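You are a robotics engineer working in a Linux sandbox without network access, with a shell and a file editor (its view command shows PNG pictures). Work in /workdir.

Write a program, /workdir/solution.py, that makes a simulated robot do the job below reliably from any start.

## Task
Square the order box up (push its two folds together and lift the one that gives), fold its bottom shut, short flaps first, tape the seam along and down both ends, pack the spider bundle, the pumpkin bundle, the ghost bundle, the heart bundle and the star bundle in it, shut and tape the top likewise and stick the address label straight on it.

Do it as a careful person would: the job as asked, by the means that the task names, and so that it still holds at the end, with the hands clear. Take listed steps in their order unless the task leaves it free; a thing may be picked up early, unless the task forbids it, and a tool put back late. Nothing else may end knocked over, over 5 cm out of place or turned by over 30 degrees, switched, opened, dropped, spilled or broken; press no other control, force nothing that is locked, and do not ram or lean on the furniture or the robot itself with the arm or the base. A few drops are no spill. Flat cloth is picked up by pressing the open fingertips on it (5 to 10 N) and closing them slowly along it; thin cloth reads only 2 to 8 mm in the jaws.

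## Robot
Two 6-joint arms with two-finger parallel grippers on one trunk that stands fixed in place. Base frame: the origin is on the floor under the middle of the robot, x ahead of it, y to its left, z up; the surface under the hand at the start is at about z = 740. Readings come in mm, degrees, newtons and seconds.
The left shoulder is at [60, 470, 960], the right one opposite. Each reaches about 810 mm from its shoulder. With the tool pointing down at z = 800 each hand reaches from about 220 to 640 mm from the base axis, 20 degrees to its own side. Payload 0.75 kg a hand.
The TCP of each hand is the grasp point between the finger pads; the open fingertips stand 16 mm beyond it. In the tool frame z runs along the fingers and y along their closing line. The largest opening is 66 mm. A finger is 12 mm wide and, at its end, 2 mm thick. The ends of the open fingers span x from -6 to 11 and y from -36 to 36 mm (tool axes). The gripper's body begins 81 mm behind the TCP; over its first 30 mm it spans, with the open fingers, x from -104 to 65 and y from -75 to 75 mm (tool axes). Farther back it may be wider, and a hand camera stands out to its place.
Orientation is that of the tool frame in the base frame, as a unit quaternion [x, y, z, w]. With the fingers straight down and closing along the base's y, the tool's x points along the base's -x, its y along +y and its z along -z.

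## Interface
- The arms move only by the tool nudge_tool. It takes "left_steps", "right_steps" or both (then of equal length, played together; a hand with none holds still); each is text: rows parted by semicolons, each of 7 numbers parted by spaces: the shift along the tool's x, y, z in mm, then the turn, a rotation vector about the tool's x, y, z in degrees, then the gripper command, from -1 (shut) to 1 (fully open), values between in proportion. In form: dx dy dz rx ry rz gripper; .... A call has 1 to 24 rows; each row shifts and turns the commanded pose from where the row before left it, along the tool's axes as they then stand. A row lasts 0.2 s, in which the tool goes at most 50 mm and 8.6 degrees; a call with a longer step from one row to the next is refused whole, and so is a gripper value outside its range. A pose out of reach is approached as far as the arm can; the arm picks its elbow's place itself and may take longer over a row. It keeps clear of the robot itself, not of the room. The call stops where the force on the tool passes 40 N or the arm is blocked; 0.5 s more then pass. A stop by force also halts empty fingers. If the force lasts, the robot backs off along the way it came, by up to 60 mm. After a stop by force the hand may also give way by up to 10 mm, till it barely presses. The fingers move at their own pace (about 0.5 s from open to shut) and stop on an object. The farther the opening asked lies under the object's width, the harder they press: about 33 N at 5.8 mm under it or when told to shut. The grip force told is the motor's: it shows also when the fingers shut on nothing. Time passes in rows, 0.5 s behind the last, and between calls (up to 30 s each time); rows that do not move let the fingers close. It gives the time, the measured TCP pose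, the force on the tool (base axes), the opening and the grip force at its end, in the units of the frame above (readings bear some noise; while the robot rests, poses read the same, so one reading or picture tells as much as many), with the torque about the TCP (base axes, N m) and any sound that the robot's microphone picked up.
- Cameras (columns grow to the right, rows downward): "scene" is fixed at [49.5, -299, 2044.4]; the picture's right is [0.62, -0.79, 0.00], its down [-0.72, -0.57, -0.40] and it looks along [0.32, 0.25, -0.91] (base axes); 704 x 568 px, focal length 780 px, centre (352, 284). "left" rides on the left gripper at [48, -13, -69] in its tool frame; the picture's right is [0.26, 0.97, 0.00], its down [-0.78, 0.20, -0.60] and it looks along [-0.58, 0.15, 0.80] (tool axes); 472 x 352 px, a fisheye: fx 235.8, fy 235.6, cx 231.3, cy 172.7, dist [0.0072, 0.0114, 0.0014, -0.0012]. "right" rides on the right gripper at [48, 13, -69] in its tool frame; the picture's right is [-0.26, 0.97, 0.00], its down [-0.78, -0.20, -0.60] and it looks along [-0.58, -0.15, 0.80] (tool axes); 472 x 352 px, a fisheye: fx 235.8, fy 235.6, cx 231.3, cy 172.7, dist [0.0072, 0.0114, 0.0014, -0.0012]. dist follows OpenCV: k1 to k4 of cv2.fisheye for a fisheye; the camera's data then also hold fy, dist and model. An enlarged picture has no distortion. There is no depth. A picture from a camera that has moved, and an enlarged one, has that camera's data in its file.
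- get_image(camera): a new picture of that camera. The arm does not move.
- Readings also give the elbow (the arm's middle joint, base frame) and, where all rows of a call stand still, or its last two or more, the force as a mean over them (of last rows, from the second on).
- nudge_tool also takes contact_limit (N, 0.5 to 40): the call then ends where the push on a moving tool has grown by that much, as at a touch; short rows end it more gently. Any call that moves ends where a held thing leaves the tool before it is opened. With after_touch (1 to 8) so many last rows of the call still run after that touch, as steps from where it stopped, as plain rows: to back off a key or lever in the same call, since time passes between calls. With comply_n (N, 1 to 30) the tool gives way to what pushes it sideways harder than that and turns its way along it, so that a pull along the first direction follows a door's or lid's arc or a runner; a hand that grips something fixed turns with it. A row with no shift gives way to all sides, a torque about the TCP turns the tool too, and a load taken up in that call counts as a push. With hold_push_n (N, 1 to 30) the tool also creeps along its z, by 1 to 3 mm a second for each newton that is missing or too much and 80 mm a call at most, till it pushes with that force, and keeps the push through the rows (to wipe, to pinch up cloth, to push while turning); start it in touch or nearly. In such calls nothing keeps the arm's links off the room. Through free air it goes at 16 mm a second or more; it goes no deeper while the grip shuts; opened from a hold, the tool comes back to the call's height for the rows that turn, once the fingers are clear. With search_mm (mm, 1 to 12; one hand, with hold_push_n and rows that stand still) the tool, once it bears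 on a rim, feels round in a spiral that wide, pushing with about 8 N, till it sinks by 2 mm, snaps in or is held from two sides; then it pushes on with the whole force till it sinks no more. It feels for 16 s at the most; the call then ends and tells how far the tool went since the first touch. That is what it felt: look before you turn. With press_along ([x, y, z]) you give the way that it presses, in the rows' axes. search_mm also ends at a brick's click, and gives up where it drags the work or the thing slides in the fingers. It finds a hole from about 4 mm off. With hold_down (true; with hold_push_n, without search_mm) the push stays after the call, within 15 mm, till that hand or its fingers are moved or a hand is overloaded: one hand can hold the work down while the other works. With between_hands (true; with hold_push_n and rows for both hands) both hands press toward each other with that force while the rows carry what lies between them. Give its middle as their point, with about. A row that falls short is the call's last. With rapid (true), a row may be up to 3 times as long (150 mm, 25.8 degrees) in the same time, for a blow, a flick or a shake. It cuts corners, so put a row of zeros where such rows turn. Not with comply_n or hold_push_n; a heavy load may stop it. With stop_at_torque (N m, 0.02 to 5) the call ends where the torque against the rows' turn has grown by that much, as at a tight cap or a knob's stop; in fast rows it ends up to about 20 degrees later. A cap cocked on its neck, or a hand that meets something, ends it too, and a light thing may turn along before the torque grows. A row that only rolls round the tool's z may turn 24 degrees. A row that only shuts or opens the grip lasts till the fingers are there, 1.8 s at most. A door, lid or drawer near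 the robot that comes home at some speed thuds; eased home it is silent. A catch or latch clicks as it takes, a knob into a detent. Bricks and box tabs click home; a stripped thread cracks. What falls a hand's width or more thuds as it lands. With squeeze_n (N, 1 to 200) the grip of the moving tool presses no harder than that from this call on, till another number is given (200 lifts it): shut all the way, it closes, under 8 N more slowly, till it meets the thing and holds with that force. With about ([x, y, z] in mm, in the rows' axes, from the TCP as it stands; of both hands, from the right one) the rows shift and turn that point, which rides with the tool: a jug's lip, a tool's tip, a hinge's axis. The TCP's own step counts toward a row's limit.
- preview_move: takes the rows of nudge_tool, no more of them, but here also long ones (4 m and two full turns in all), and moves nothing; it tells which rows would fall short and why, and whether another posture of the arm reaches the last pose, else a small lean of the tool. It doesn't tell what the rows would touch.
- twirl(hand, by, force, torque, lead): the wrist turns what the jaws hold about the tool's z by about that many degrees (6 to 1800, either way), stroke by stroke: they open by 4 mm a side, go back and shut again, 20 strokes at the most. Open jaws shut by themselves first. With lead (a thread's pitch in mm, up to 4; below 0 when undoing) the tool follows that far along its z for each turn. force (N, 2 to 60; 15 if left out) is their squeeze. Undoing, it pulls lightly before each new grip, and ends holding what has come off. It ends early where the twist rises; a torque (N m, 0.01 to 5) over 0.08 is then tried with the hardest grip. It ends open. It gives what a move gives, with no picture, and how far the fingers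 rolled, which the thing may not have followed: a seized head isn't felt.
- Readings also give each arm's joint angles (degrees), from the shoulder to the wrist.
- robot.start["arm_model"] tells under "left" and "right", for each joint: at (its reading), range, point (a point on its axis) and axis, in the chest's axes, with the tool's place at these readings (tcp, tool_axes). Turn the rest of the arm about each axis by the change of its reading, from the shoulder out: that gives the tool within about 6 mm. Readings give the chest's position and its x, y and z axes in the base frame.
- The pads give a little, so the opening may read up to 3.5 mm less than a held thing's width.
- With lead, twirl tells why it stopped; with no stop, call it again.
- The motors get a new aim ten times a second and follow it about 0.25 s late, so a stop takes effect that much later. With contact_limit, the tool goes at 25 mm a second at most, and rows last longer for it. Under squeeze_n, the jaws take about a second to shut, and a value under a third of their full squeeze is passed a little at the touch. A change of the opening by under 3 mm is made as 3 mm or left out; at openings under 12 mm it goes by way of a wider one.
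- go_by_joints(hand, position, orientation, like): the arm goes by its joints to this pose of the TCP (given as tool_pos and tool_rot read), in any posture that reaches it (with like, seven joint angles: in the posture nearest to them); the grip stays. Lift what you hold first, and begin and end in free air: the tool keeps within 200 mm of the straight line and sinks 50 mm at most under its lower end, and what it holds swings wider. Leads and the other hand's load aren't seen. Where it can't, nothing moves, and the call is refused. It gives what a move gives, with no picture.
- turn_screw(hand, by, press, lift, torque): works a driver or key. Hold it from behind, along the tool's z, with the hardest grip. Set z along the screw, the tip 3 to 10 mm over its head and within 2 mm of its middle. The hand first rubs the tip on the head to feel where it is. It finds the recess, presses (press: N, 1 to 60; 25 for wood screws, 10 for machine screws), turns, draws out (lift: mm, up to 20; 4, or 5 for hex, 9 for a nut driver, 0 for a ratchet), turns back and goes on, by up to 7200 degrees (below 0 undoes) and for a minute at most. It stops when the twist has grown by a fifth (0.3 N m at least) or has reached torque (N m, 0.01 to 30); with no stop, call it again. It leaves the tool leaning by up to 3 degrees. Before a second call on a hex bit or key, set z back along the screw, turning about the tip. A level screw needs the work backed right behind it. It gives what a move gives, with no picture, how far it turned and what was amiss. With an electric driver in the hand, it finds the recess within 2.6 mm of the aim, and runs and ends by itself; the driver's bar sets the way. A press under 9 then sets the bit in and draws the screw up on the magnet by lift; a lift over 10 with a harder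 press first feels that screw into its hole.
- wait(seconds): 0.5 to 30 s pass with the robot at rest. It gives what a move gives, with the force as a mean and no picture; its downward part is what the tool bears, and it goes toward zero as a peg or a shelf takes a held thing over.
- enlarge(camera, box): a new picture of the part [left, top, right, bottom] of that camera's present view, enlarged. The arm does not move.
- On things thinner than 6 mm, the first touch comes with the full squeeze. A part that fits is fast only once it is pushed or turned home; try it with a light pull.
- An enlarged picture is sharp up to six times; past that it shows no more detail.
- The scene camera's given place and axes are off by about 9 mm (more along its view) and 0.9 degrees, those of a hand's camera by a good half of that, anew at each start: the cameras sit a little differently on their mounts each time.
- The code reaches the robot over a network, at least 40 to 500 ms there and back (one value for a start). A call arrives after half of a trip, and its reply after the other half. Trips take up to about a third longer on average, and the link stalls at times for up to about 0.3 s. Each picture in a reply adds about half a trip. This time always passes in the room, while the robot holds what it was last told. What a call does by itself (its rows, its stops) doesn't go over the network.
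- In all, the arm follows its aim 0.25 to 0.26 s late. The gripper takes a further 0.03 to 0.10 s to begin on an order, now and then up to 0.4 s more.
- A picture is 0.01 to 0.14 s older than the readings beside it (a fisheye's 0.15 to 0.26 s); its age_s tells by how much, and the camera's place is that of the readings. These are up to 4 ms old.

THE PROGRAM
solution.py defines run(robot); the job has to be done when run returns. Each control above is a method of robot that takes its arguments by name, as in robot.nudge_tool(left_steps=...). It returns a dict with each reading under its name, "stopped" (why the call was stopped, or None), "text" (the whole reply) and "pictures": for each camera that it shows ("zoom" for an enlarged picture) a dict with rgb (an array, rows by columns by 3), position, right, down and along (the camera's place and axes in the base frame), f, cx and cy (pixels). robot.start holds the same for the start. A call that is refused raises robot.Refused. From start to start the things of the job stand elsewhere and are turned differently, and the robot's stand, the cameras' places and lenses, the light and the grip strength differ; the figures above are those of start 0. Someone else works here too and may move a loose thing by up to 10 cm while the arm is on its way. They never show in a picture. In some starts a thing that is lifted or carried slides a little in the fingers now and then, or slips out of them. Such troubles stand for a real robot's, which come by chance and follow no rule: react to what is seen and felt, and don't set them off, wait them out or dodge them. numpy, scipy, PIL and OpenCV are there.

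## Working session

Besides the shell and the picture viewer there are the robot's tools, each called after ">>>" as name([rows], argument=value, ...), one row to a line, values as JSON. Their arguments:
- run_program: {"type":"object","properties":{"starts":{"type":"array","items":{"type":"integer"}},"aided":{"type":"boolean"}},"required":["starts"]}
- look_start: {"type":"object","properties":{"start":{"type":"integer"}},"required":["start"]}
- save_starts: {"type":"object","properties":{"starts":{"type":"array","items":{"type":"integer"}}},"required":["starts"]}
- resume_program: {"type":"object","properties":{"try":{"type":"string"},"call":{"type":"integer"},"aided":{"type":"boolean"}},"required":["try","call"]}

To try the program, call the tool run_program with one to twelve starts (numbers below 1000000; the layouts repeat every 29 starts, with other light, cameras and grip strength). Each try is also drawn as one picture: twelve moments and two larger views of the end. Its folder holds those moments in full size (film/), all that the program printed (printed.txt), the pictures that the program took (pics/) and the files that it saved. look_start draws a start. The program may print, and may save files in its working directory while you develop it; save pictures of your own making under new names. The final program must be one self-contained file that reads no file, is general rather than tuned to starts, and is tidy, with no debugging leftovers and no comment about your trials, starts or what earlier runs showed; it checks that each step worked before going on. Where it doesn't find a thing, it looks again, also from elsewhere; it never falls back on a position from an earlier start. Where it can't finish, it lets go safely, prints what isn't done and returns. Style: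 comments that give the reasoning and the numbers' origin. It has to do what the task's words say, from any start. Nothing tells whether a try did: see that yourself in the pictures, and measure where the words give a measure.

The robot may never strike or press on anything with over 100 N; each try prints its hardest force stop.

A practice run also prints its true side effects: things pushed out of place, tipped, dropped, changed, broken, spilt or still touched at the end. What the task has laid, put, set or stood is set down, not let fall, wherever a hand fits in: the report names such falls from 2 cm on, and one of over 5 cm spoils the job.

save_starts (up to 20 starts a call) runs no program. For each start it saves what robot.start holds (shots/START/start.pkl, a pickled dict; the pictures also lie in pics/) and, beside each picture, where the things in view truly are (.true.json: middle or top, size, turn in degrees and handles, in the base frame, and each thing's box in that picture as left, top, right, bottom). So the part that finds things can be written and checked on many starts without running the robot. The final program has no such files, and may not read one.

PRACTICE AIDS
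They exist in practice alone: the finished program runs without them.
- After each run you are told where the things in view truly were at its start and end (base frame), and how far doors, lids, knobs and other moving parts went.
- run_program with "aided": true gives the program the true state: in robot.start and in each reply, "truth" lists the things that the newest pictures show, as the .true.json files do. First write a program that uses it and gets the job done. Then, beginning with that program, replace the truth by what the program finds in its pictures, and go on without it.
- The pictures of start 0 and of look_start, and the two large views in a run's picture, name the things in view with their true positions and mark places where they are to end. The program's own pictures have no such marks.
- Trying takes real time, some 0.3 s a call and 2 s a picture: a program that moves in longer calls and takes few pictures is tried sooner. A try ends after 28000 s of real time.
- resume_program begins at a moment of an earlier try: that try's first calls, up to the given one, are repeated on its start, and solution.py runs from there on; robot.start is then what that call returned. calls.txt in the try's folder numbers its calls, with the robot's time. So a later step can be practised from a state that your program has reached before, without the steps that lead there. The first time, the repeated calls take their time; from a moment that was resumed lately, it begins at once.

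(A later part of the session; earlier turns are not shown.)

```bash
cd /workdir; ls; wc -l src/*.py dev/hooks.py; cat build.sh; cat dev/hooks.py
```

```text
__pycache__
build.sh
dev
lg
mock
mont.py
pics
rl
runs
shots
solution.py
src
src_070
src_073
src_074
start0
v
   216 src/1_base.py
   435 src/2_vision.py
   286 src/3_motion.py
   141 src/4_things.py
   234 src/5_poses.py
   153 src/6_look.py
   202 src/7_plan.py
   805 src/8_job.py
   124 dev/hooks.py
  2596 total
#!/bin/sh
# ./build.sh [extra dev files]: src + dev hooks -> solution.py ;  ./build.sh final: src alone
cd /workdir
if [ "$1" = final ]; then cat src/*.py > solution.py; else cat src/*.py dev/hooks.py "$@" > solution.py; fi
python3 -m py_compile solution.py


# ================================================================ development hooks
import re, pickle, glob, os, time, io, traceback
np.set_printoptions(precision=1, suppress=True, linewidth=220)
DEV = dict(stop=None, extra=None, overlay=False)
_G = globals()
class _P(pickle.Pickler):
    def persistent_id(s, o): return o.__name__ if isinstance(o, type) and _G.get(o.__name__) is o and o.__module__ == Pose.__module__ else None
class _U(pickle.Unpickler):
    def persistent_load(s, n): return _G[n]
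def dump(o, f):
    with open(f, 'wb') as h: _P(h).dump(o)
def undump(f): return _U(open(f, 'rb')).load()
def log(*a):
    with open('log.txt', 'a') as f: print(Spy.n, *a, file=f)
def say(*a):
    log(*a)
    if re.search('FAILED|again|resumed', str(a)): print(Spy.n, *a)
class Spy:
    n = 0; truth = {}; last = None
    def __init__(s, robot):
        s.robot, s.start, s.Refused = robot, robot.start, robot.Refused
        s.take(robot.start)
    def take(s, r):
        if r.get('truth'): Spy.truth = {t['name']: t for t in r['truth']}
        Spy.last = r
    def __getattr__(s, name):
        def call(**kw):
            r = getattr(s.robot, name)(**kw); Spy.n += 1; s.take(r)
            for line in r['text'].split('\n'):
                if re.search(r'heard|short|stopped:|blocked|reach', line) and not line.startswith('stops so'): log('  !!', line[:200])
            if r['stopped']: log('  STOP', r['stopped'][:150])
            return r
        return call
def true_box():
    T = Spy.truth; A, B = [], []
    ang = ' '.join('%s=%.0f' % (''.join(w[0] for w in n.split()[2:3 if 'wall' in n else 4]), t['now']) for n, t in sorted(T.items()) if n.startswith('order box') and 'now' in t)
    if 'order box' not in T: return ang
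    t = T['order box']
    return 'front %s yaw %s tilt %s %s' % (np.array(t['centre']), t['yaw'], t['tilt'], ang)
def overlay(view, solids, name):
    im = np.clip(view.rgb, 0, 255).astype(np.uint8); im[view.free < 1, 2] //= 2
    line = outline_of(solids, view, view.eye, 5)
    for p in line.pixel: cv2.circle(im, tuple(p.round().astype(int)), 1, (0, 255, 0), -1)
    cv2.imwrite(name, im[..., ::-1])
_fit_box = fit_box
def fit_box(rig, box, views, *a, **kw):
    f = _fit_box(rig, box, views, *a, **kw); place = rig.x[42:]
    log('  fit', '+'.join(v.camera[0] for v in views), 'ok ' if f.good else 'BAD', f.points, '%.2f s%.0f' % (f.share, f.surprise), place, 'shear %.0f' % box.shear, box.flaps.round(),
        '| wall', box.panels(place).middle[0], '| true', true_box())
    for v in views: overlay(v, box.panels(place), 'fit_%03d_%s.jpg' % (Spy.n, v.camera[0]))
    return f
_play = Motion.play
def play(self, paths, touching):
    try: _play(self, paths, touching)
    finally:
        fr = [f.name for f in traceback.extract_stack() if f.name not in ('go', 'play', 'run', '<module>', 'g', 'travel', 'to')][-2:]
        log('/'.join(fr), ' | '.join('%s %s err %s F %s w %.0f q %s' % (h[0], a.pose.p.round().astype(int), a.pose.p - a.aim.p, a.force.round().astype(int), a.width, a.q.round().astype(int)) for h, a in self.arm.items() if h in paths))
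Motion.play = play
def save(job, k):
    r = job.call('wait', seconds=0.5) if 'left_tool_pos' not in Spy.last else Spy.last
    dump(({n: v for n, v in vars(job).items() if n != 'robot'}, k, Spy.n, r['right_tool_pos']), 'state_%d_%.1f.pkl' % (Spy.n, r['time']))
def run(robot):
    spy, k = Spy(robot), 0
    if robot.start.get('time', 1) > 0.01:
        fs = [f for f in glob.glob('/workdir/runs/*/state_[0-9]*_*.[0-9].pkl') if abs(float(f.split('_')[-1][:-4]) - robot.start['time']) < 6]
        f = min(sorted(fs, reverse=True), key=lambda f: norm(np.array(undump(f)[3]) - robot.start['right_tool_pos']) + abs(float(f.split('_')[-1][:-4]) - robot.start['time']))
        state, k, Spy.n, p = undump(f)
        print('mismatch', np.array(p) - robot.start['right_tool_pos'], robot.start['time'])
        job = Job.__new__(Job); vars(job).update(state, robot=spy); say('resumed', f); k = DEV.get('jump', {}).get(k, k); vars(job).pop('views', None)
    else:
        job = Job(spy)
    _G['JOB'] = job; marks = []; log('wall', time.strftime('%H:%M:%S'))
    if DEV.get('first'): DEV['first'](job)
    for k, (name, step) in list(enumerate(job.steps()))[k:]:
        log('=====', k, name); _G['STEP'] = k
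        try: step()
        except Exception as e:
            say('FAILED', name, repr(e), [(f.name, f.lineno) for f in traceback.extract_tb(e.__traceback__)][-4:]); break
        save(job, k + 1); marks.append('%d@%d' % (k + 1, Spy.n))
        if k == DEV['stop']: break
    else: marks.append('DONE')
    if DEV['extra']: DEV['extra'](job)
    log('wall', time.strftime('%H:%M:%S'), 'cpu %.0f' % time.process_time()); print(marks[-1] if marks else '')
def peek(camera='scene'):
    """truth only: a scene picture whose truth is logged"""
    if 'truth' in Spy.last:
        JOB.call('get_image', camera=camera); log('  peek', true_box())
def shot(view, solids):
    overlay(view, solids, 'fit_%03d_%s.jpg' % (Spy.n, view.camera[0]))
def true_thing(name):
    t = Spy.truth.get(name)
    return t and (t['centre'], t.get('handles'), t['yaw'], t['tilt'])
def true_roller(job):
    if 'truth' not in Spy.last: return ''
    JOB.call('get_image', camera='scene'); t = Spy.truth.get('red tape gun'); b = Spy.truth.get('order box')
    if not t or not b: return 'unseen'
    c, h = np.array(t['centre'], float), np.array(t['handles'][0], float)
    d = unit(c - h); gy = -job.arm['right'].pose.R[:, 1]; gz = unit(np.cross(d, gy)); gx = turn(-10.3 * gz) @ d
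    r = c + 141.5 * gx - 50.5 * np.cross(gz, gx)
    top = job.top; u = heading(b['yaw']); u = u * np.sign(u @ top.u); e = np.cross(Z, u); m = np.array(b['centre']); m = m + 76.75 * e * np.sign((top.c - m) @ e) + 48 * Z
    return 'true %s boxoff %s' % ((r - m) @ np.column_stack([u, e, Z]), (m - top.c - 5.25 * Z) @ np.column_stack([u, e, Z]))
def shot_bundle(view, bundle, place, z):
    im = np.clip(view.rgb, 0, 255).astype(np.uint8); im[view.free < 1, 2] //= 2
    P = np.c_[bundle.outline, np.zeros(len(bundle.outline))] @ spin(2, place[2]).T + [*place[:2], z]
    cv2.polylines(im, [view.pixels(P).round().astype(np.int32)], True, (0, 255, 0), 1)
    cv2.imwrite('fit_%03d_%s.jpg' % (Spy.n, view.camera[0]), im[..., ::-1])
def true_in_box(job, name):
    t, b = Spy.truth.get(name), Spy.truth.get('order box')
    if not t or not b: return 'unseen'
    top = job.top; u = heading(b['yaw']); u = u * np.sign(u @ top.u); e = np.cross(Z, u); m = np.array(b['centre']); m = m + 76.75 * e * np.sign((top.c - m) @ e)
    d = np.array(t['centre']) - m
    return 'u %.0f e %.0f z %s yaw %.0f tilt %s' % (d @ u, d @ e, t['foot_top_z'], t['yaw'] - yaw_of(u), t['tilt'])
def lean_log(hand, deg, pose):
    if deg > 3: log('  lean', hand, deg, pose.p.round())
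def shot_all(views, solids):
    for view in views: shot(view, solids)
def _saving(name):
    f = getattr(Job, name)
    def g(self, *a, **k):
        log('--', name); r = f(self, *a, **k); save(self, STEP); log('-- saved', name); return r
    g.__name__ = name; setattr(Job, name, g)
for _n in ('lock_square', 'fold_short_flaps', 'slide_box', 'take_gun', 'carry_open_box'): _saving(_n)
```

```bash
cd /workdir; cat src/8_job.py
```

```text
# ---------------------------------------------------------------- the job

def carried(pose, old, new):
    """Where a pose gets to when what it belongs to slides from one place to another."""
    R = spin(2, new[2] - old[2])
    return pose.but(p=R @ (pose.p - level(old)) + level(new), R=R @ pose.R)


def with_flaps(*angles):
    return [{'flaps': np.array(four, float)} for four in angles]


SEAM = [(u, 1.5 * CARD) for u in range(-100, 101, 20)]
END_WALL = HALF_LONG + CARD


class Job(Planning):
    def __init__(self, robot):
        super().__init__(robot)
        self.stand = self.packing = self.spot = None        # where the flaps are folded, the box packed, bundles handed over
        self.grasp = HANGING                                # the gun's pose in the tool's axes
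        self.drift = self.sunk = ZERO                       # corrections to the roller's aim

    def steps(self):
        return [('find the things', self.survey),
                ('square the box up', self.square_up),
                ('stand it bottom up', lambda: self.again(self.stand_up, [{'lying': True}, {'lying': False}])),
                ('fold the bottom shut', self.fold_flaps),
                ('tape the bottom', self.tape_seam),
                ('turn the box over', self.turn_over),
                *[(f'pack the {bundle.name} bundle', functools.partial(self.pack, bundle)) for bundle in BUNDLES],
                ('fold the top shut', self.fold_flaps),
                ('tape the top', self.tape_seam),
                ('stick the label on', self.stick_label)]

    # ------------------------------------------------------------ when something goes wrong

    def back_off(self):
        """Stop pushing, let go of the box, and draw the hands back and up. What they carry stays in them."""
        for hand in ('right', 'left'):
            arm = self.arm[hand]
            empty = arm.load is None
            pose = arm.pose.but(gap=min(arm.width + 20, OPEN) if empty and arm.width > 1.5 else 0)
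            back = pose.moved(5 * Z - 20 * empty * pose.R[:, 2])
            above = back.moved(max(self.top.c[2] + 110 - (back.p + back.R @ arm.contact)[2], 0) * Z)
            for goal in (pose, back, above):
                with contextlib.suppress(Trouble):
                    self.go(mm=12, rest=3, touching=True, **{hand: goal})

    def again(self, step, shapes=({},), times=3):
        """Try a step until it works. After a failure the box is sought anew, in the shapes that it may now have."""
        for _ in range(times - 1):
            try:
                return step()
            except Trouble as trouble:
                say(f'{trouble}; trying again', [f.name for f in traceback.extract_tb(trouble.__traceback__)][1:4])
                self.back_off()
                self.find_box(shapes)
        return step()

    def lay_down(self, hand, path, above=75, gap=OPEN):
        """Lower what the hand carries along a path, and let go of it."""
        arm, path = self.arm[hand], [pose.but(gap=0) for pose in path]
        self.to(**{hand: path[0].moved(above * Z)})
        self.settle(hand, mm=3)
        self.go(mm=12, touching=True, **{hand: path[0].moved(15 * Z)})
        self.go(mm=5, touching=True, **{hand: path})
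        self.grip(**{hand: gap})
        arm.carry(None)
        self.go(mm=15, **{hand: arm.aim.moved(max(above, 90) * Z)})

    def give_up(self):
        """Put back what the hands carry, and take them out of the way."""
        self.back_off()
        for hand, arm in self.arm.items():
            with contextlib.suppress(Trouble):
                if arm.load is not None:
                    self.lay_down(hand, arm.way_back, 130)
                self.park(hand)

    # ------------------------------------------------------------ squaring

    def square_up(self):
        self.stand = self.choose_stand(TABLE + 163.5)
        # The seam between the layers is 5.5 mm over the table; other heights make up for the error of the feel.
        seams = itertools.cycle((6.5, 5, 8, 4))

        def attempt():
            if self.box.shear < 14:
                self.box.shear = FLAT
            if self.box.shear < 50:
                self.make_room()
            if self.box.shear < 76:
                table = self.set_stop()
                if self.box.shear < 14:
                    self.open_folds(table, next(seams))
                self.bend_walls()

        self.again(attempt, [{'shear': shear} for shear in (FLAT, 25, 45, 65, 85)], times=8)

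    def make_room(self):
        """Slide the flat box under the fingertips. It may slip under them, so it can take several goes."""
        for _ in range(4):
            way = self.way_to_room(self.stand)
            if way is None:
                return
            paths, above = {hand: self.dragging(hand, way) for hand in HANDS}, 85 + 2 * HALF_WIDE * sin(self.box.shear)
            self.to(**{hand: path[0].moved(above * Z) for hand, path in paths.items()})
            self.see(*CAMERAS, moved=(6, 2), shear=self.box.shear / 8)
            if norm(self.place - way[0]) < 15:
                self.go(mm=15, touching=True, **{hand: path[0].moved(15 * Z) for hand, path in paths.items()})
                self.go(mm=8, touching=True, **{hand: [pose.but(push=-6 * Z) for pose in path] for hand, path in paths.items()})
                self.go(mm=15, **{hand: [path[-1].moved(up * Z) for up in (5, above)] for hand, path in paths.items()})
                self.place = way[-1]
                self.see(*CAMERAS, moved=(40, 20), shear=self.box.shear / 8)

    def set_stop(self):
        """Set the left tip on the table at the left fold, where it cannot ride up over it. The right tip will have to
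        find the seam between two layers of card, so the table's height is felt first. Gives it for each hand."""
        self.approach(lambda: at_folds(self.flat, 15, (100, 100)), shear=self.box.shear / 8)
        flat = self.flat
        self.go(**both([at_folds(flat, 15, (up, up)) for up in (80, 16)]))
        self.feel_down(**at_folds(flat, 15, (7, 7)))
        table = np.array([arm.pose.p[2] for arm in self.arm.values()]) - TABLE
        # A tip that is pressed on the table sticks there, so it is lifted for the way.
        self.go(mm=5, touching=True, **at_folds(flat, 15, table + (3, 11)))
        stop = at_folds(flat, 0, table)['left']
        self.go(mm=3, touching=True, left=[stop.moved(2 * Z), stop.but(push=4 * flat.u - 5 * Z)])
        return table

    def open_folds(self, table, seam):
        """Push the folds together and lift the right one, by a tip that high over the table."""
        left, right, flat = self.arm['left'], self.arm['right'], self.flat

        def tips(out, push, lift=0):
            """The table's friction bears some of the push for the left tip."""
            poses = at_folds(flat, out, table + (0, seam + lift), push)
            return {**poses, 'left': poses['left'].but(push=0.75 * push * flat.u - 5 * Z)}

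        self.go(mm=4, right=tips(7, 0)['right'])
        self.settle('right')
        self.go(mm=3, touching=True, right=tips(-3, 0)['right'])
        # The creases buckle under some 25 N. The readings are led to 31 N, since the robot stops at 40.
        push, spans = 10, []
        for lift in (0, 0, 0, 25):
            self.go(mm=3, touching=True, **tips(0, push, lift))
            spans.append(norm(right.pose.p - left.pose.p))
            push += min(0.6 * (31 - max(right.force @ flat.u, -left.force @ flat.u)), 32 - push, 4 if lift else 10)
        peek()
        self.go(mm=5, touching=True, left=tips(0, push)['left'], right=tips(-6, push, 60)['right'])
        peek()
        # A box that opens is 8 mm shorter from fold to fold by now; one that tilts as a plate is not.
        shorter = spans[2] - norm(right.pose.p - left.pose.p)
        log('span', np.array(spans), shorter)
        self.box.shear = 28
        if shorter < 3 or not self.look('scene', moved=(25, 8), shear=8) or self.box.shear < 15:
            self.box.shear = FLAT
            self.go(mm=6, touching=True, **both([tips(0, 6, 4), tips(15, 0, 4)]))
            raise Trouble('the fold did not give')
        # The walls spring back by 50 degrees, so from 76 they stay far enough open for the fingers to get round the fold.
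        flat, stop = self.flat.moved(table[1] * Z), left.pose.but(push=5 * flat.u - 3 * Z)
        arc = [at_rising_fold(flat, shear) for shear in (*np.linspace(min(self.box.shear + 3, 70), 76, 7), *range(68, 19, -8))]
        self.go(mm=8, touching=True, left=[stop] * len(arc), right=[pose.but(push=4 * unit(stop.p - pose.p)) for pose in arc])
        self.go(mm=10, touching=True, right=arc[-1].moved(25 * flat.u))
        self.box.shear = 25
        self.go(right=right.aim.moved(70 * Z))

    def bend_walls(self):
        """Swing the walls up against the left tip, and on past square to where they meet, at 135 degrees.
        From there they spring back to about 84."""
        right = self.arm['right']
        self.to(right=astride_fold(self.flat, self.box.shear).moved(35 * self.flat.u + 65 * Z))
        self.see('right', 'scene', moved=(15, 4), shear=6)
        if self.box.shear < 14:
            raise Trouble('the box has fallen shut')
        flat, start = self.flat, astride_fold(self.flat, self.box.shear)
        self.go(mm=15, right=start.moved(30 * flat.u + 6 * Z))
        self.go(mm=5, touching=True, right=start.moved(3 * Z))
        self.go(mm=7, touching=True, right=[astride_fold(flat, shear, 30, -3 * flat.u) for shear in np.linspace(self.box.shear, 74, 8)])
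        peek()
        # The stop has to make way for the left wall. From then on a push downward keeps the box from sliding.
        pinning = -15 * Z - 4 * flat.u
        self.go(mm=7, deg=4, touching=True, right=[astride_fold(flat, 76, 17, -3 * flat.u), astride_fold(flat, 79, 7, pinning)])
        peek()
        if abs(right.pose.p[2] - right.aim.p[2]) > 9:
            raise Trouble('the fingers have missed the fold')
        stop = self.arm['left'].pose
        home = unit(level(SHOULDER['left'] - stop.p))
        self.go(mm=12, touching=True, left=[stop.moved(up * Z - out * flat.u + back * home) for out, up, back in ((12, 10, 0), (45, 65, 5), (55, 130, 70))],
                right=[astride_fold(flat, shear, 5, pinning) for shear in (82, 88, 96)])
        self.box.shear = 96
        if self.look('left', 'scene', moved=(30, 6), shear=8) and self.box.shear < 85:
            raise Trouble('the box slides instead of bending')
        flat = self.flat
        self.park('left')
        self.go(mm=7, touching=True, right=[astride_fold(flat, shear, 4, -down * Z - on * flat.u)
                                            for shear, down, on in ((105, 13, 2), (115, 10, 1), (125, 8, 0), (135, 8, 0))])
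        peek()
        self.go(mm=8, touching=True, right=[astride_fold(flat, shear, 4).moved((128 - shear) / 5 * Z) for shear in range(128, 87, -8)])
        self.go(right=[right.aim.moved(out * flat.u + up * Z) for out, up in ((8, 20), (50, 90))])
        self.box.shear = 84
        self.see('scene', 'right', moved=(40, 10), shear=8)
        if self.box.shear < 70:
            raise Trouble('the box does not stay square')

    def stand_up(self):
        """Take the tube by its upper near flap and stand it on its far flaps, at the place where it is to be shut."""
        if not self.box.lying:
            return
        slant, _ = self.flap_slant(self.place, self.stand)

        def lying():
            return self.flat._replace(c=self.box.middle(self.place))

        def held(depth):
            return on_upper_flap(lying(), 0, depth, 12, slant).moved(HALF_WIDE * cos(self.box.shear) * self.flat.u)

        self.approach(lambda: {'right': held(-35).moved(30 * Z).but(gap=54)})
        self.go(right=held(-15).moved(6 * Z))
        self.go(mm=10, right=held(30))
        self.grip(right=0)
        if not 1 < self.arm['right'].width < 7:
            raise Trouble('the fingers have missed the flap')
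        middle = np.r_[lying().c[:2], self.place[2]]
        path = [standing_up(middle, self.stand, slant, t).moved(HALF_WIDE * cos(self.box.shear) * heading(yaw))
                for t, yaw in np.linspace((0, middle[2]), (1, self.stand[2]), 10)]
        self.go(mm=12, deg=4, touching=True, right=path)
        self.go(mm=5, touching=True, right=path[-1].moved(-40 * Z))
        peek()
        self.box.lying, self.place = False, self.stand
        self.grip(right=54)
        self.go(mm=12, right=path[-1].moved(20 * Z - 8 * self.flat.e))
        self.see('scene', 'right', moved=(40, 15), shear=8, flaps=5)

    # ------------------------------------------------------------ folding

    def fold_flaps(self):
        """Fold whichever flaps of the upper end still stand, the short ones first."""
        def attempt():
            if self.box.flaps[[1, 3]].max() < 10:
                if self.box.far_flaps:
                    self.carry_open_box(self.choose_stand(self.top.c[2]))
                else:
                    self.lock_square()
            if self.box.flaps[[1, 3]].min() < 55:
                self.fold_short_flaps()
            if self.box.flaps[[0, 2]].min() < 30:
                self.fold_long_flaps()

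        self.again(attempt, with_flaps((0, 0, 0, 0), (0, 17, 0, -17), (0, 30, 0, 30), (0, 80, 0, 80), (18, 85, 18, 85), (45, 88, 45, 88)), 5)

    def lock_square(self):
        """A short flap that leans in by 16 degrees keeps the tube square, but only a square tube lets it in.
        So both are gripped, which squares it, and the right one is bent in while the left hand makes way."""
        self.approach(lambda: {hand: pose.but(gap=50) for hand, pose in astride_short_flaps(self.top, 12, 115).items()}, shear=3)
        top = self.top
        self.go(**astride_short_flaps(top, 8, 88))
        self.go(mm=12, **astride_short_flaps(top, 4, 50))
        self.pinch_short_flaps()
        peek()
        if norm(self.place - self.stand) > 25:
            top = Site.of(self.stand, top.c[2])
            self.go(mm=8, deg=3, touching=True, **astride_short_flaps(top, 4, 54))
            self.place = self.stand
        self.go(deg=4, touching=True, **both([astride_short_flaps(top, angle, 50) for angle in (10, 20, 30, 42)]))
        peek()
        self.grip(left=OPEN, right=OPEN)
        self.go(**astride_short_flaps(top, 25, 115))
        self.box.shear, self.box.flaps = 89, np.array([0, 17, 0, -17.0])
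        self.see(*CAMERAS, moved=(20, 8), shear=3, flaps=(3, 8, 3, 8))

    def pinch_short_flaps(self):
        self.grip(left=0, right=0)
        if not all(1 < arm.width < 7 for arm in self.arm.values()):
            raise Trouble('the fingers have missed a short flap')

    def fold_short_flaps(self):
        """Card springs back by some 50 degrees, so the flaps are pushed on into the box, to 130, and left there a
        while to creep. Both go at once: one alone would slide the box."""
        def tips(angles, off=0):
            return {hand: on_short_flap(self.top, hand, angle, off) for hand, angle in zip(HANDS, np.broadcast_to(angles, 2))}
< truncated lines 282-518 >
... moved=(10, 4), flaps=3).good:
            raise Trouble('the box does not look as it should')
        ends = [self.tape_at([view], [(-SIDE[hand] * END_WALL, z) for z in (-10, -18, -26, -34)]) for hand, view in zip(HANDS, views)]
        log([self.tape_at([view], [(-SIDE[hand] * END_WALL, z) for z in (-42, -50, -58, -66)]) for hand, view in zip(HANDS, views)] and '')
        return all((part < 0.15).sum() <= 1 for part in (self.tape_at(views, SEAM), *ends))

    # ------------------------------------------------------------ moving the box

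    def take_corners(self, z, slope, force):
        self.approach(lambda: at_corners(Site.of(self.place, z + 60), slope, out=50), flaps=2)
        site = Site.of(self.place, z)
        self.go(**at_corners(site, slope, out=20))
        self.settle(*HANDS, mm=3)
        self.go(mm=4, touching=True, rest=2, **both([at_corners(site, slope), at_corners(site, slope, force=force)]))

    def leave_corners(self, site, slope, rolled, up):
        self.go(mm=5, touching=True, **at_corners(site, slope, rolled, out=5))
        self.go(mm=12, **both([at_corners(site.moved(rise * Z), slope, rolled, out=35) for rise in (5, up)]))

    def slide_box(self, new):
        """Shift the box between both hands, when its flaps are folded and give no hold."""
        if norm((new - self.place) * [1, 1, 2]) < 10:
            return
        z = self.top.c[2] - 35
        self.take_corners(z, 50, 6)
        self.go(mm=6, deg=2, touching=True, **both([at_corners(Site.of(place, z), force=6) for place in np.linspace(self.place, new, 4)]))
        self.place = new
        self.leave_corners(Site.of(new, z), 50, 0, 90)
        self.see(*CAMERAS, moved=(15, 6), flaps=4)
        if norm(self.place - new) > 25:
            raise Trouble('the box has not come along')

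    def turn_over(self):
        """Hold the box between both hands and roll it over in the air, where its flaps swing clear of all.
        Its outline is the same either way up; the tape tells which it is."""
        self.packing, self.spot = self.choose_packing()
        taped, upright = {'flaps': np.full(4, 90.0), 'far_flaps': 0}, {'flaps': np.zeros(4), 'far_flaps': 90}

        def bottom_up():
            vars(self.box).update(taped)
            lead = self.tape_at(self.box_views(*CAMERAS), SEAM)
            if (lead > 0.4).sum() < (lead < 0.4).sum():
                vars(self.box).update(upright)
            return not self.box.far_flaps

        def attempt():
            if self.box.far_flaps and not bottom_up():
                return
            new = self.choose_landing(self.packing)
            site, slope, _ = turning_over(self.place, new)[0]
            self.take_corners(site.c[2], slope, 10)
            path = turning_over(self.place, new)
            self.go(mm=12, deg=4, touching=True, **both([at_corners(*step, force=13) for step in path]))
            peek()
            vars(self.box).update(upright)
            self.place = new
            self.leave_corners(*path[-1], 130)
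            self.see(*CAMERAS, moved=(20, 8), flaps=4)
            if bottom_up():
                raise Trouble('the box has not turned over')

        self.again(attempt, [upright])

    def carry_open_box(self, new):
        """Lift it a little by its short flaps and set it down at the new place."""
        if norm(new - self.place) < 15:
            return
        self.approach(lambda: {hand: pose.but(gap=50) for hand, pose in by_short_flaps(self.top, 75).items()})
        old, poses = self.place, by_short_flaps(self.top)
        self.go(mm=10, touching=True, **poses)
        self.pinch_short_flaps()
        path = [(place, 14) for place in np.linspace(old, new, 6)] + [(new, -1)]
        self.go(mm=10, deg=4, touching=True,
                **{hand: [carried(pose, old, place).moved(up * Z) for place, up in path] for hand, pose in poses.items()})
        peek()
        self.place = new
        self.grip(left=50, right=50)
        self.go(mm=12, **by_short_flaps(self.top, 75))
        self.see(*CAMERAS, moved=(15, 6), flaps=6)

    # ------------------------------------------------------------ packing

    def pack(self, bundle):
        def attempt():
            for hand, arm in self.arm.items():
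                # After a failure, a bundle that is still held goes back to where it was taken, for a fresh grip.
                if arm.load is not None and arm.width > 15:
                    self.lay_down(hand, arm.way_back)
                arm.carry(None)
            if norm(self.place - self.packing) > 22:
                self.carry_open_box(self.packing)
            if bundle not in self.bundles:
                self.locate_bundles()
            if bundle in self.unpacked:
                place, z = self.bundles.pop(bundle)
                if norm(place[:2] - self.spot[:2]) > 25 or abs(wrap(place[2] + bundle.closing - self.spot[2], 180)) > 20:
                    place = self.hand_over(bundle, place, z)
                self.stow(bundle, place)
                self.unpacked.remove(bundle)

        self.again(attempt, times=5)

    def locate_bundles(self):
        """Find those that are not packed yet. One that has slipped may lie anywhere on its way, or in the box already."""
        self.park(*HANDS)
        box, board, middle = self.box.panels(self.place), at_place(BOARD, self.board), (self.board + self.spot) / 2
        views = [self.view('scene', level(place) + (TABLE + 30) * Z) for place in (self.board, self.spot)]

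        def find(views):
            found, least = find_bundles(views, self.unpacked, middle, BOARD_TOP + BUNDLE_HEIGHT, box)
            for bundle, place in found.items():
                # Whether it lies on the board or on the table tells the height of its top.
                z = (BOARD_TOP if board.distance(level(place) + (TABLE + 5) * Z) < 10 else TABLE) + BUNDLE_HEIGHT
                found[bundle] = refine_bundle(views, bundle, place, z), z
                log('locate', bundle.name, found[bundle], true_thing(bundle.name + ' bundle'))
            return found, least * all(place is not None for place, _ in found.values())

        try:
            self.bundles = self.seek('next bundle', find, 0.43, 'left', level(middle) + TABLE * Z, views)
        except Trouble:
            if not self.in_box(self.unpacked[0]):
                raise
            del self.unpacked[0]

    def in_box(self, bundle):
        """Whether the right camera sees that bundle on the floor of the box."""
        floor = level(self.place) + (TABLE + 2 * CARD + BUNDLE_HEIGHT) * Z
        view = self.look_from('right', floor, 290, steep=78)
        found, score = find_bundles([view], [bundle], floor, floor[2])
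        log('in box', found, score)
        return score > 0.4 and norm(found[bundle][:2] - floor[:2]) < HALF_LONG

    def take_bundle(self, hand, bundle, place, grip):
        """grip gives the hand's pose for a place of the bundle. The hand's own camera has the last word."""
        arm, pose = self.arm[hand], grip(place)
        self.to(**{hand: pose.moved(-75 * pose.R[:, 2])})
        self.settle(hand, mm=3)
        view = self.view(hand)
        place = refine_bundle([view], bundle, place, pose.p[2] + GRIP_DEPTH)
        log('seen', bundle.name, place, true_thing(bundle.name + ' bundle'))
        if place is None:
            raise Trouble(f'the {bundle.name} bundle is not where it was')
        shot_bundle(view, bundle, place, pose.p[2] + GRIP_DEPTH)
        pose = grip(place)
        self.go(mm=15, **{hand: pose.moved(-30 * pose.R[:, 2])})
        self.settle(hand)
        self.go(mm=8, touching=True, **{hand: pose})
        if self.lag(hand) > 7:
            raise Trouble(f'a finger has landed on the {bundle.name} bundle')
        self.grip(**{hand: 0})
        if arm.width < 30:
            raise Trouble(f'the fingers have missed the {bundle.name} bundle')
        arm.carry(np.array([[0, 0, 3, 42.0]]), [pose])
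        self.go(mm=15, **{hand: arm.aim.moved(70 * Z)})
        log('held', arm.width, true_thing(bundle.name + ' bundle'))
        if arm.width < 30:
            raise Trouble(f'the {bundle.name} bundle has slipped out')

    def hand_over(self, bundle, place, z):
        """The left hand brings a bundle to the spot, leaning as far as its reach asks for. Gives its place there."""
        things = Solids.of([PLATE]).plus(self.box.panels(self.place))

        def taking(place, flip, lean, tilt):
            return at_bundle(Site.of(place + [0, 0, bundle.closing + flip], z), lean, tilt)

        def leaving(flip, lean):
            return at_bundle(Site.of(self.spot + [0, 0, flip], TABLE + BUNDLE_HEIGHT - 1), lean)

        def worth(flip, lean, tilt, spot_flip):
            """A tilt takes up some of the opening, which has only 11 mm to spare."""
            pose = taking(place, flip, lean, tilt)
            ease = self.ease([('left', pose), ('left', pose.moved(70 * Z)), ('left', leaving(spot_flip, lean))], things)
            return min(ease, 9) - abs(tilt) / 5 - abs(lean - PACKING_LEAN) / 20

        ways = itertools.product((0, 180), (0, 12, 23, 35), range(-20, 21, 5), (0, 180))
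        flip, lean, tilt, spot_flip = max(ways, key=lambda way: worth(*way))
        log('how', flip, lean, tilt, spot_flip, worth(flip, lean, tilt, spot_flip))
        self.take_bundle('left', bundle, place, lambda place: taking(place, flip, lean, tilt))
        self.lay_down('left', [leaving(spot_flip, lean)])
        self.to(left=Pose(np.array([340, 280, 950.0]), frame(-Z, x=Y)))
        return self.spot + [0, 0, spot_flip - flip - bundle.closing]

    def stow(self, bundle, place):
        """The right hand takes it from the spot and sets it on the floor of the box."""
        arm, flip = self.arm['right'], 180 * (cos(place[2] + bundle.closing - self.spot[2]) < 0)

        def grip(place):
            """A long bundle is taken off its middle, to keep it from the wall."""
            site = Site.of(place + [0, 0, bundle.closing + flip], TABLE + BUNDLE_HEIGHT)
            return at_bundle(site, PACKING_LEAN).moved(-max(0, bundle.length / 2 - 33) * site.e)

        self.take_bundle('right', bundle, place, grip)
        self.approach(lambda: {'right': in_slot(self.place, bundle.slot).moved(190 * Z)})
        slot = in_slot(self.place, bundle.slot)
        for up in (160, 70):
            self.go(mm=15, right=slot.moved(up * Z))
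            self.settle('right')
        self.go(mm=12, touching=True, right=slot.moved(15 * Z))
        self.go(mm=5, touching=True, right=slot)
        if arm.width < 30 or self.lag('right') > 14:
            raise Trouble(f'the {bundle.name} bundle does not go in')
        self.grip(right=OPEN)
        arm.carry(None)
        self.go(mm=15, right=slot.moved(190 * Z).but(gap=OPEN))
        peek()
        log('stowed', true_in_box(self, bundle.name + ' bundle'))

    # ------------------------------------------------------------ the label

    def stick_label(self):
        self.again(lambda: self.slide_box(self.choose_labelling()))
        self.again(self.lay_label)
        self.again(self.rub_label)

    def take_label(self):
        """Pinch the end that overhangs the feeder, and peel the label off upward."""
        for _ in range(4):
            view = self.look_from('right', level(self.label) + LABEL_HEIGHT * Z, 210, steep=60)
            seen = refine_label(view, self.label, LABEL_HEIGHT)
            log('label', seen, true_thing('address label'))
            if seen is not None:
                break
            self.seek_label([view])
        else:
            raise Trouble('the label does not look as it should')
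        self.label, label = seen, Site.of(seen, LABEL_HEIGHT)
        self.to(right=pinching(label, -70, 60, gap=30))
        self.go(mm=15, right=pinching(label, -65, 0, gap=30))
        self.settle('right')
        self.go(mm=8, right=pinching(label, -36, 4, gap=30))
        self.grip(right=0)
        self.go(mm=6, touching=True, right=[pinching(label, u, up) for u, up in ((-32, 25), (-25, 55), (-25, 110))])
        peek()
        log('label', true_thing('address label'))
        self.arm['right'].carry(np.array([[0, 0, 40, 45.0]]), [pinching(label, -36, 8)])
        self.to(right=pinching(label_site(self.top), -10, 110))
        if refine_label(self.view('scene', label.c), seen, LABEL_HEIGHT) is not None:
            self.arm['right'].carry(None)
            raise Trouble('the label has stayed on its feeder')

    def lay_label(self):
        """Its free end meets the box first. The left hand holds that down while the right one lets go."""
        if self.arm['right'].load is None:
            self.take_label()
        self.approach(lambda: {'right': pinching(label_site(self.top), -10, 110), 'left': on_label(label_site(self.top), 110, 0, 60)})
        label = label_site(self.top)
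        self.go(mm=10, right=pinching(label, -14, 68))
        peek('left')
        log('label', true_thing('address label'))
        self.go(mm=6, touching=True, right=[pinching(label, u, up) for u, up in ((-24, 42), (-32, 22), (-36, 8))])
        self.go(left=on_label(label, 15, 0, 15))
        self.go(mm=5, touching=True, left=[on_label(label, 15, 0), on_label(label, 15, 0, 0, 6)])
        self.go(rest=3, touching=True, right=pinching(label, -36, 9, gap=12))
        self.arm['right'].carry(None)
        with contextlib.suppress(Trouble):
            self.go(mm=6, touching=True, right=[pinching(label, u, up, gap=12) for u, up in ((-60, 9), (-75, 25))])
            self.go(mm=8, touching=True, left=on_label(label, 15, 0, 20))

    def rub_label(self):
        """Rub it on from the middle outward, and see that it lies straight."""
        label = label_site(self.top)
        self.park('right')
        self.to(left=on_label(label, 0, 0, 20))
        for e, u in itertools.product((0, -20, 20), (-44, 44)):
            self.go(mm=10, touching=True,
                    left=[on_label(label, 0, e, 6), on_label(label, 0, e, 0, 5), on_label(label, u, e, 0, 5), on_label(label, u, e, 8)])
        self.go(left=on_label(label, 60, 0, 70))
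        self.park('left')
        views = self.box_views('scene')
        fit_box(self.rig, self.box, views, moved=(10, 4))
        label = label_site(self.top)
        seen = refine_label(views[0], np.r_[label.c[:2], yaw_of(label.u)], label.c[2])
        say('label', seen, self.place, true_thing('address label'), true_box())
        if seen is None or abs(wrap(seen[2] - self.place[2], 180)) > 6:
            raise Trouble('the label does not lie straight on the box')


def run(robot):
    job = Job(robot)
    steps = job.steps()
    for k, (_, step) in enumerate(steps):
        try:
            step()
        except Trouble as trouble:
            print(f'Stopped, because {trouble}. Not done: {", ".join(name for name, _ in steps[k:])}.')
            job.give_up()
            return
    print('The box is packed, taped and labelled.')
```

```bash
cd /workdir; sed -n 278,522p src/8_job.py
```

```text
        """Card springs back by some 50 degrees, so the flaps are pushed on into the box, to 130, and left there a
        while to creep. Both go at once: one alone would slide the box."""
        def tips(angles, off=0):
            return {hand: on_short_flap(self.top, hand, angle, off) for hand, angle in zip(HANDS, np.broadcast_to(angles, 2))}

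        begin = np.minimum(self.box.flaps[[3, 1]], 17)
        self.approach(lambda: {hand: pose.moved(45 * Z) for hand, pose in tips(begin, 18).items()})
        self.go(**tips(begin, 12))
        self.go(mm=6, touching=True, **both([tips(angles) for angles in (*np.linspace(begin, (40, 40), 5), *range(50, 101, 10))]))
        peek()
        # The flaps may meet the bundles before the end, which does no harm.
        with contextlib.suppress(Stopped):
            self.go(mm=6, touching=True, **both([tips(angle) for angle in (110, 120, 130)]))
        peek()
        self.call('wait', seconds=20)
        self.go(mm=8, touching=True, **both([tips(angle, 1) for angle in range(120, 59, -10)]))
        self.go(**{hand: pose.moved(40 * Z) for hand, pose in tips(50, 25).items()})
        self.box.flaps = np.array([0, 80, 0, 80.0])
        self.see(*CAMERAS, moved=(20, 8), flaps=(3, 6, 3, 6))

    def fold_long_flaps(self):
        """The long flaps jam on short ones that stand up at all. So the right hand holds these down until the far
        flap lies over them, and then fetches the near one. One hand always presses the box on the table."""
        self.approach(lambda: {'left': over_long_flap(self.top, 'left', 0, 50), 'right': between_short_flaps(self.top, 85, 33)})
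        top = self.top

        def start(hand, most):
            self.go(**{hand: over_long_flap(top, hand, 0, 10)})
            self.go(mm=5, touching=True, **{hand: [over_long_flap(top, hand, angle, force=10) for angle in (3, 10, 20, 30, most)]})
            peek()
            if self.lag(hand) > 16:
                raise Trouble('a long flap jams')

        self.go(right=between_short_flaps(top, 60, 33))
        self.settle('right')
        self.go(mm=10, touching=True, right=between_short_flaps(top, 1, 33))
        self.grip(right=60)
        self.go(mm=5, touching=True, right=between_short_flaps(top, -15, 60))
        peek()
        start('left', 42)
        self.grip(right=33)
        self.go(mm=15, right=between_short_flaps(top, 100, 33).moved(-13 * top.e))
        self.box.flaps = np.array([0, 88, 42, 88], float)
        self.to(right=over_long_flap(top, 'right', 0, 35))
        start('right', 45)
        # Bent that far, a flap stays at about 18 degrees, and a fingertip on its face can take it on from there.
        for hand, flap in (('right', 0), ('left', 2)):
            self.go(mm=9, touching=True, **{hand: [over_long_flap(top, hand, 30), over_long_flap(top, hand, 18, 28)]})
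            self.box.flaps[flap] = 18
            self.to(**{hand: on_long_flap(top, hand, 15, 30).moved(25 * Z)})
            self.go(mm=12, **{hand: on_long_flap(top, hand, 15, 10)})
            self.go(mm=6, touching=True, **{hand: [on_long_flap(top, hand, angle, force=np.interp(angle, (15, 45, 81, 92), (0, 7, 7, 11)))
                                                   for angle in range(15, 93, 11)]})
            self.box.flaps[flap] = 90
            peek()
        if self.lag(*HANDS) > 16:
            raise Trouble('the long flaps do not shut')
        self.call('wait', seconds=15)
        self.go(mm=8, touching=True, **both([{hand: on_long_flap(top, hand, angle, off) for hand in HANDS}
                                             for angle, off in ((88, 0), (75, 0), (60, 0), (45, 3), (45, 45))]))
        self.box.flaps = np.array([45, 88, 45, 88.0])
        self.see(*CAMERAS, moved=(20, 8), flaps=(10, 2, 10, 2))
        if self.box.flaps[[0, 2]].min() < 25:
            raise Trouble('a long flap has sprung back')

    # ------------------------------------------------------------ taping

    def tape_seam(self):
        """Where the tape has not taken, another strip goes over it."""
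        shapes = with_flaps((45, 88, 45, 88), (90, 90, 90, 90))
        for _ in range(3):
            self.again(lambda: self.slide_box(self.choose_taping()), shapes)
            self.again(self.take_gun, shapes)
            try:
                self.hold_flaps()
                self.tape_right_end()
                self.tape_along()
                self.tape_left_end()
            except Trouble as trouble:
                say(f'{trouble}; taping again', [f.name for f in traceback.extract_tb(trouble.__traceback__)][1:4])
                self.back_off()
            self.again(self.put_gun_back, shapes)
            if self.again(self.tape_shows, shapes):
                return
            say('no tape; trying again')
            self.find_box(shapes)
        raise Trouble('the tape does not take all along')

    def take_gun(self):
        """The hand's own camera has the last word on where the handle is."""
        arm = self.arm['right']
        if arm.load is not None and arm.width > 15:
            return
        # A gun that has slipped out goes back to where it was first taken.
        arm.carry(None, arm.way_back)
        for _ in range(4):
            self.to(right=over_gun(self.gun, self.gun_twist(self.gun)))
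            view = self.view('right')
            seen = refine([view], HANDLE.plus(HUB), red_like, self.gun)
            log('gun', seen, true_thing('red tape gun'))
            if seen is not None:
                break
            self.seek_gun([view])
        else:
            raise Trouble('the tape gun does not look as it should')
        shot(view, at_place(HANDLE.plus(HUB), seen))
        self.gun, twist = seen, self.gun_twist(seen)
        self.to(right=at_handle(seen, 110, twist))
        self.go(right=at_handle(seen, 55, twist))
        self.settle('right')
        self.go(mm=12, right=at_handle(seen, 0, twist))
        self.settle('right', mm=2)
        self.grip(right=0)
        # The handle is 22 mm thick.
        if not 17 < arm.width < 26:
            raise Trouble('the fingers have missed the handle')
        arm.carry(gun_balls(HANGING), arm.way_back or [laying_gun(seen, hang, twist) for hang in np.linspace(HANG, 0, 7)])
        self.go(mm=8, rest=3, touching=True, right=at_handle(seen, 110, twist))
        self.go(mm=20, right=at_handle(seen, 250, twist))
        self.hold_gun(HANGING)

    def hold_gun(self, grasp):
        arm, self.grasp = self.arm['right'], grasp
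        arm.carry(gun_balls(grasp), arm.way_back, grasp.p + grasp.R @ ROLLER)

    def put_gun_back(self):
        self.take_gun()
        self.lay_down('right', self.arm['right'].way_back, 130, 54)
        peek()
        log('gun', self.gun, true_thing('red tape gun'))

    def see_gun(self, mm, deg):
        """Measure how the gun sits in the fingers. The left camera looks along the seam, the scene camera across it."""
        arm, grasp = self.arm['right'], self.grasp
        tool, load, arm.load = arm.pose, arm.load, None
        views = [self.view('left', masked=()), self.view('scene', tool.p + tool.R @ arm.contact)]
        arm.load = load

        def changed(x):
            R = turn(x[3:]) @ grasp.R
            return Pose(grasp.p + x[:3] + (grasp.R - R) @ ROLLER / 4, R)

        def solids_at(x):
            return TAPE.placed(*changed(x)[:2]).placed(tool.p, tool.R)

        fit = fit_outline(views, solids_at, lambda x: [view.eye for view in views], tape_like, np.zeros(6),
                          np.diag([mm, mm / 2, mm, deg, deg, deg]) ** 2)
        shot_all(views, solids_at(fit.x))
        log('gunfit', fit.good, fit.points, '%.2f' % fit.share, fit.x)
        if fit.share > 0.3:
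            self.hold_gun(changed(fit.x))
        log('roller', self.roller(), true_roller(self))

    def twist_gun(self, deg, swing=0):
        """The handle has 6 to 10 degrees of play to either side in the fingers, which a push on the roller takes up.
        Laid far back, the gun also swings away from the hand by a few degrees."""
        R = self.grasp.R @ spin(2, deg + math.degrees(math.asin(self.grasp.R[1, 0]))) @ spin(1, -swing)
        self.hold_gun(Pose(self.grasp.p + (self.grasp.R - R) @ (32 * X), R))

    def roller(self):
        """Where the roller's axis is by the readings: (u, e, z) from the middle of the shut flaps' surface."""
        arm, top = self.arm['right'], self.top
        return (arm.pose.p + arm.pose.R @ arm.contact - top.at(0, 0, 1.5 * CARD)) @ np.column_stack([top.u, top.e, Z])

    def roll(self, u, z, lean=8, push=(0, 0)):
        """Bring the roller's axis there. The tape's pull and the joints' friction put it off by up to 15 mm, which
        the readings show, so the aim is corrected. Where the roller presses, the aim follows it instead: the push is
        right only if it is reckoned from where the card is met."""
        pressed = np.array([push[0], 0, push[1]]) != 0
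        self.sunk = self.sunk * pressed
        for _ in range(3):
            top = self.top._replace(c=self.top.at(*(self.drift + self.sunk)))
            self.go(mm=6, deg=3, touching=True, right=with_roller(top, self.grasp, u, z, lean, push))
            miss = self.roller() - [u, 0, z] - self.sunk
            self.drift = np.clip(self.drift - 0.7 * miss * ~pressed, -20, 20)
            self.sunk = np.clip(self.sunk + 0.7 * miss * pressed, -12, 12)
            if norm(miss * [1, 1.7, 1]) < 5:
                break
        log('roll', (u, z, lean, push), self.roller(), self.drift, self.sunk, true_roller(self))

    def hold_flaps(self):
        """The left hand shuts both long flaps, and keeps the box from sliding under the gun."""
        self.approach(lambda: {'left': across_seam(self.top, 110)}, flaps=(5, 1, 5, 1))
        top = self.top
        self.go(mm=8, touching=True, left=[across_seam(top, 60), across_seam(top, 0, 5), across_seam(top, 0, 17)])
        self.box.flaps = np.full(4, 90.0)
        self.see('left', 'scene', moved=(10, 4), flaps=1)

    def tape_right_end(self):
        """Up the right end wall, over the edge in the air (pressed, the roller jams there), and the first 60 mm of the seam."""
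        wall, self.drift, self.sunk = END_WALL + ROLLER_RADIUS, ZERO, ZERO
        self.to(right=with_roller(self.top, self.grasp, 110, 70))
        for z, mm, deg in ((35, 9, 4), (28, 4, 2)):
            self.go(right=with_roller(self.top, self.grasp, 100, z))
            self.see_gun(mm, deg)
        self.go(right=[with_roller(self.top, self.grasp, *point) for point in ((150, 30), (145, -45, -6))])
        self.roll(wall + 10, -50, -6)
        self.twist_gun(6)
        for z in (-52, -28, -4):
            self.roll(wall, z, 0, (-4, 0))
        self.twist_gun(10)
        self.roll(wall + 2, 28)
        self.roll(90, 28)
        self.see_gun(4, 3)
        for u in (88, 52):
            self.roll(u, ROLLER_RADIUS, push=(0, -4.5))

    def tape_along(self):
        """That much tape holds the flaps shut, so the left hand can make way."""
        top = self.top
        self.go(mm=10, touching=True, left=[across_seam(top, 0), across_seam(top, 45)])
        self.go(left=beside_seam(top, 40))
        self.go(mm=8, touching=True, left=[beside_seam(top, 0), beside_seam(top, 0, 17)])
        self.look('scene', moved=(6, 2), flaps=1)
        for u, lean in ((10, 8), (-30, 15), (-70, 25), (-102, 35)):
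            self.roll(u, ROLLER_RADIUS, lean, (0, -4.5))

    def tape_left_end(self):
        """Down the left end wall with the gun laid back, which keeps its blade off. Raised again, it cuts the tape."""
        wall, top = END_WALL + ROLLER_RADIUS, self.top
        self.roll(-108, 26, 50)
        self.twist_gun(0)
        self.roll(-wall - 10, 18, 62)
        self.roll(-wall - 8, 2, 66)
        self.twist_gun(-6, 4)
        self.roll(-wall, -10, 61, (4.5, 0))
        self.see_gun(3, 3)
        for z in (-12, -32, -52):
            self.roll(-wall, z, 61, (4.5, 0))
        for lean in (48, 38, 28):
            self.roll(-wall, -52, lean, (3, 0))
        self.roll(-wall - 30, -50, 30)
        self.roll(-wall - 100, -10, 20)
        self.roll(-wall - 70, 70)
        self.go(mm=10, left=[beside_seam(top, 0), beside_seam(top, 60)])

    def tape_shows(self):
        """Whether tape runs along the seam and 35 mm or more down both ends. One spot may be lost in a glint."""
        self.to(**{hand: facing_end(self.top, hand) for hand in HANDS})
        views = self.box_views(*CAMERAS)
        if not fit_box(self.rig, self.box, views, moved=(10, 4), flaps=3).good:
            raise Trouble('the box does not look as it should')
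        ends = [self.tape_at([view], [(-SIDE[hand] * END_WALL, z) for z in (-10, -18, -26, -34)]) for hand, view in zip(HANDS, views)]
        log([self.tape_at([view], [(-SIDE[hand] * END_WALL, z) for z in (-42, -50, -58, -66)]) for hand, view in zip(HANDS, views)] and '')
        return all((part < 0.15).sum() <= 1 for part in (self.tape_at(views, SEAM), *ends))
```

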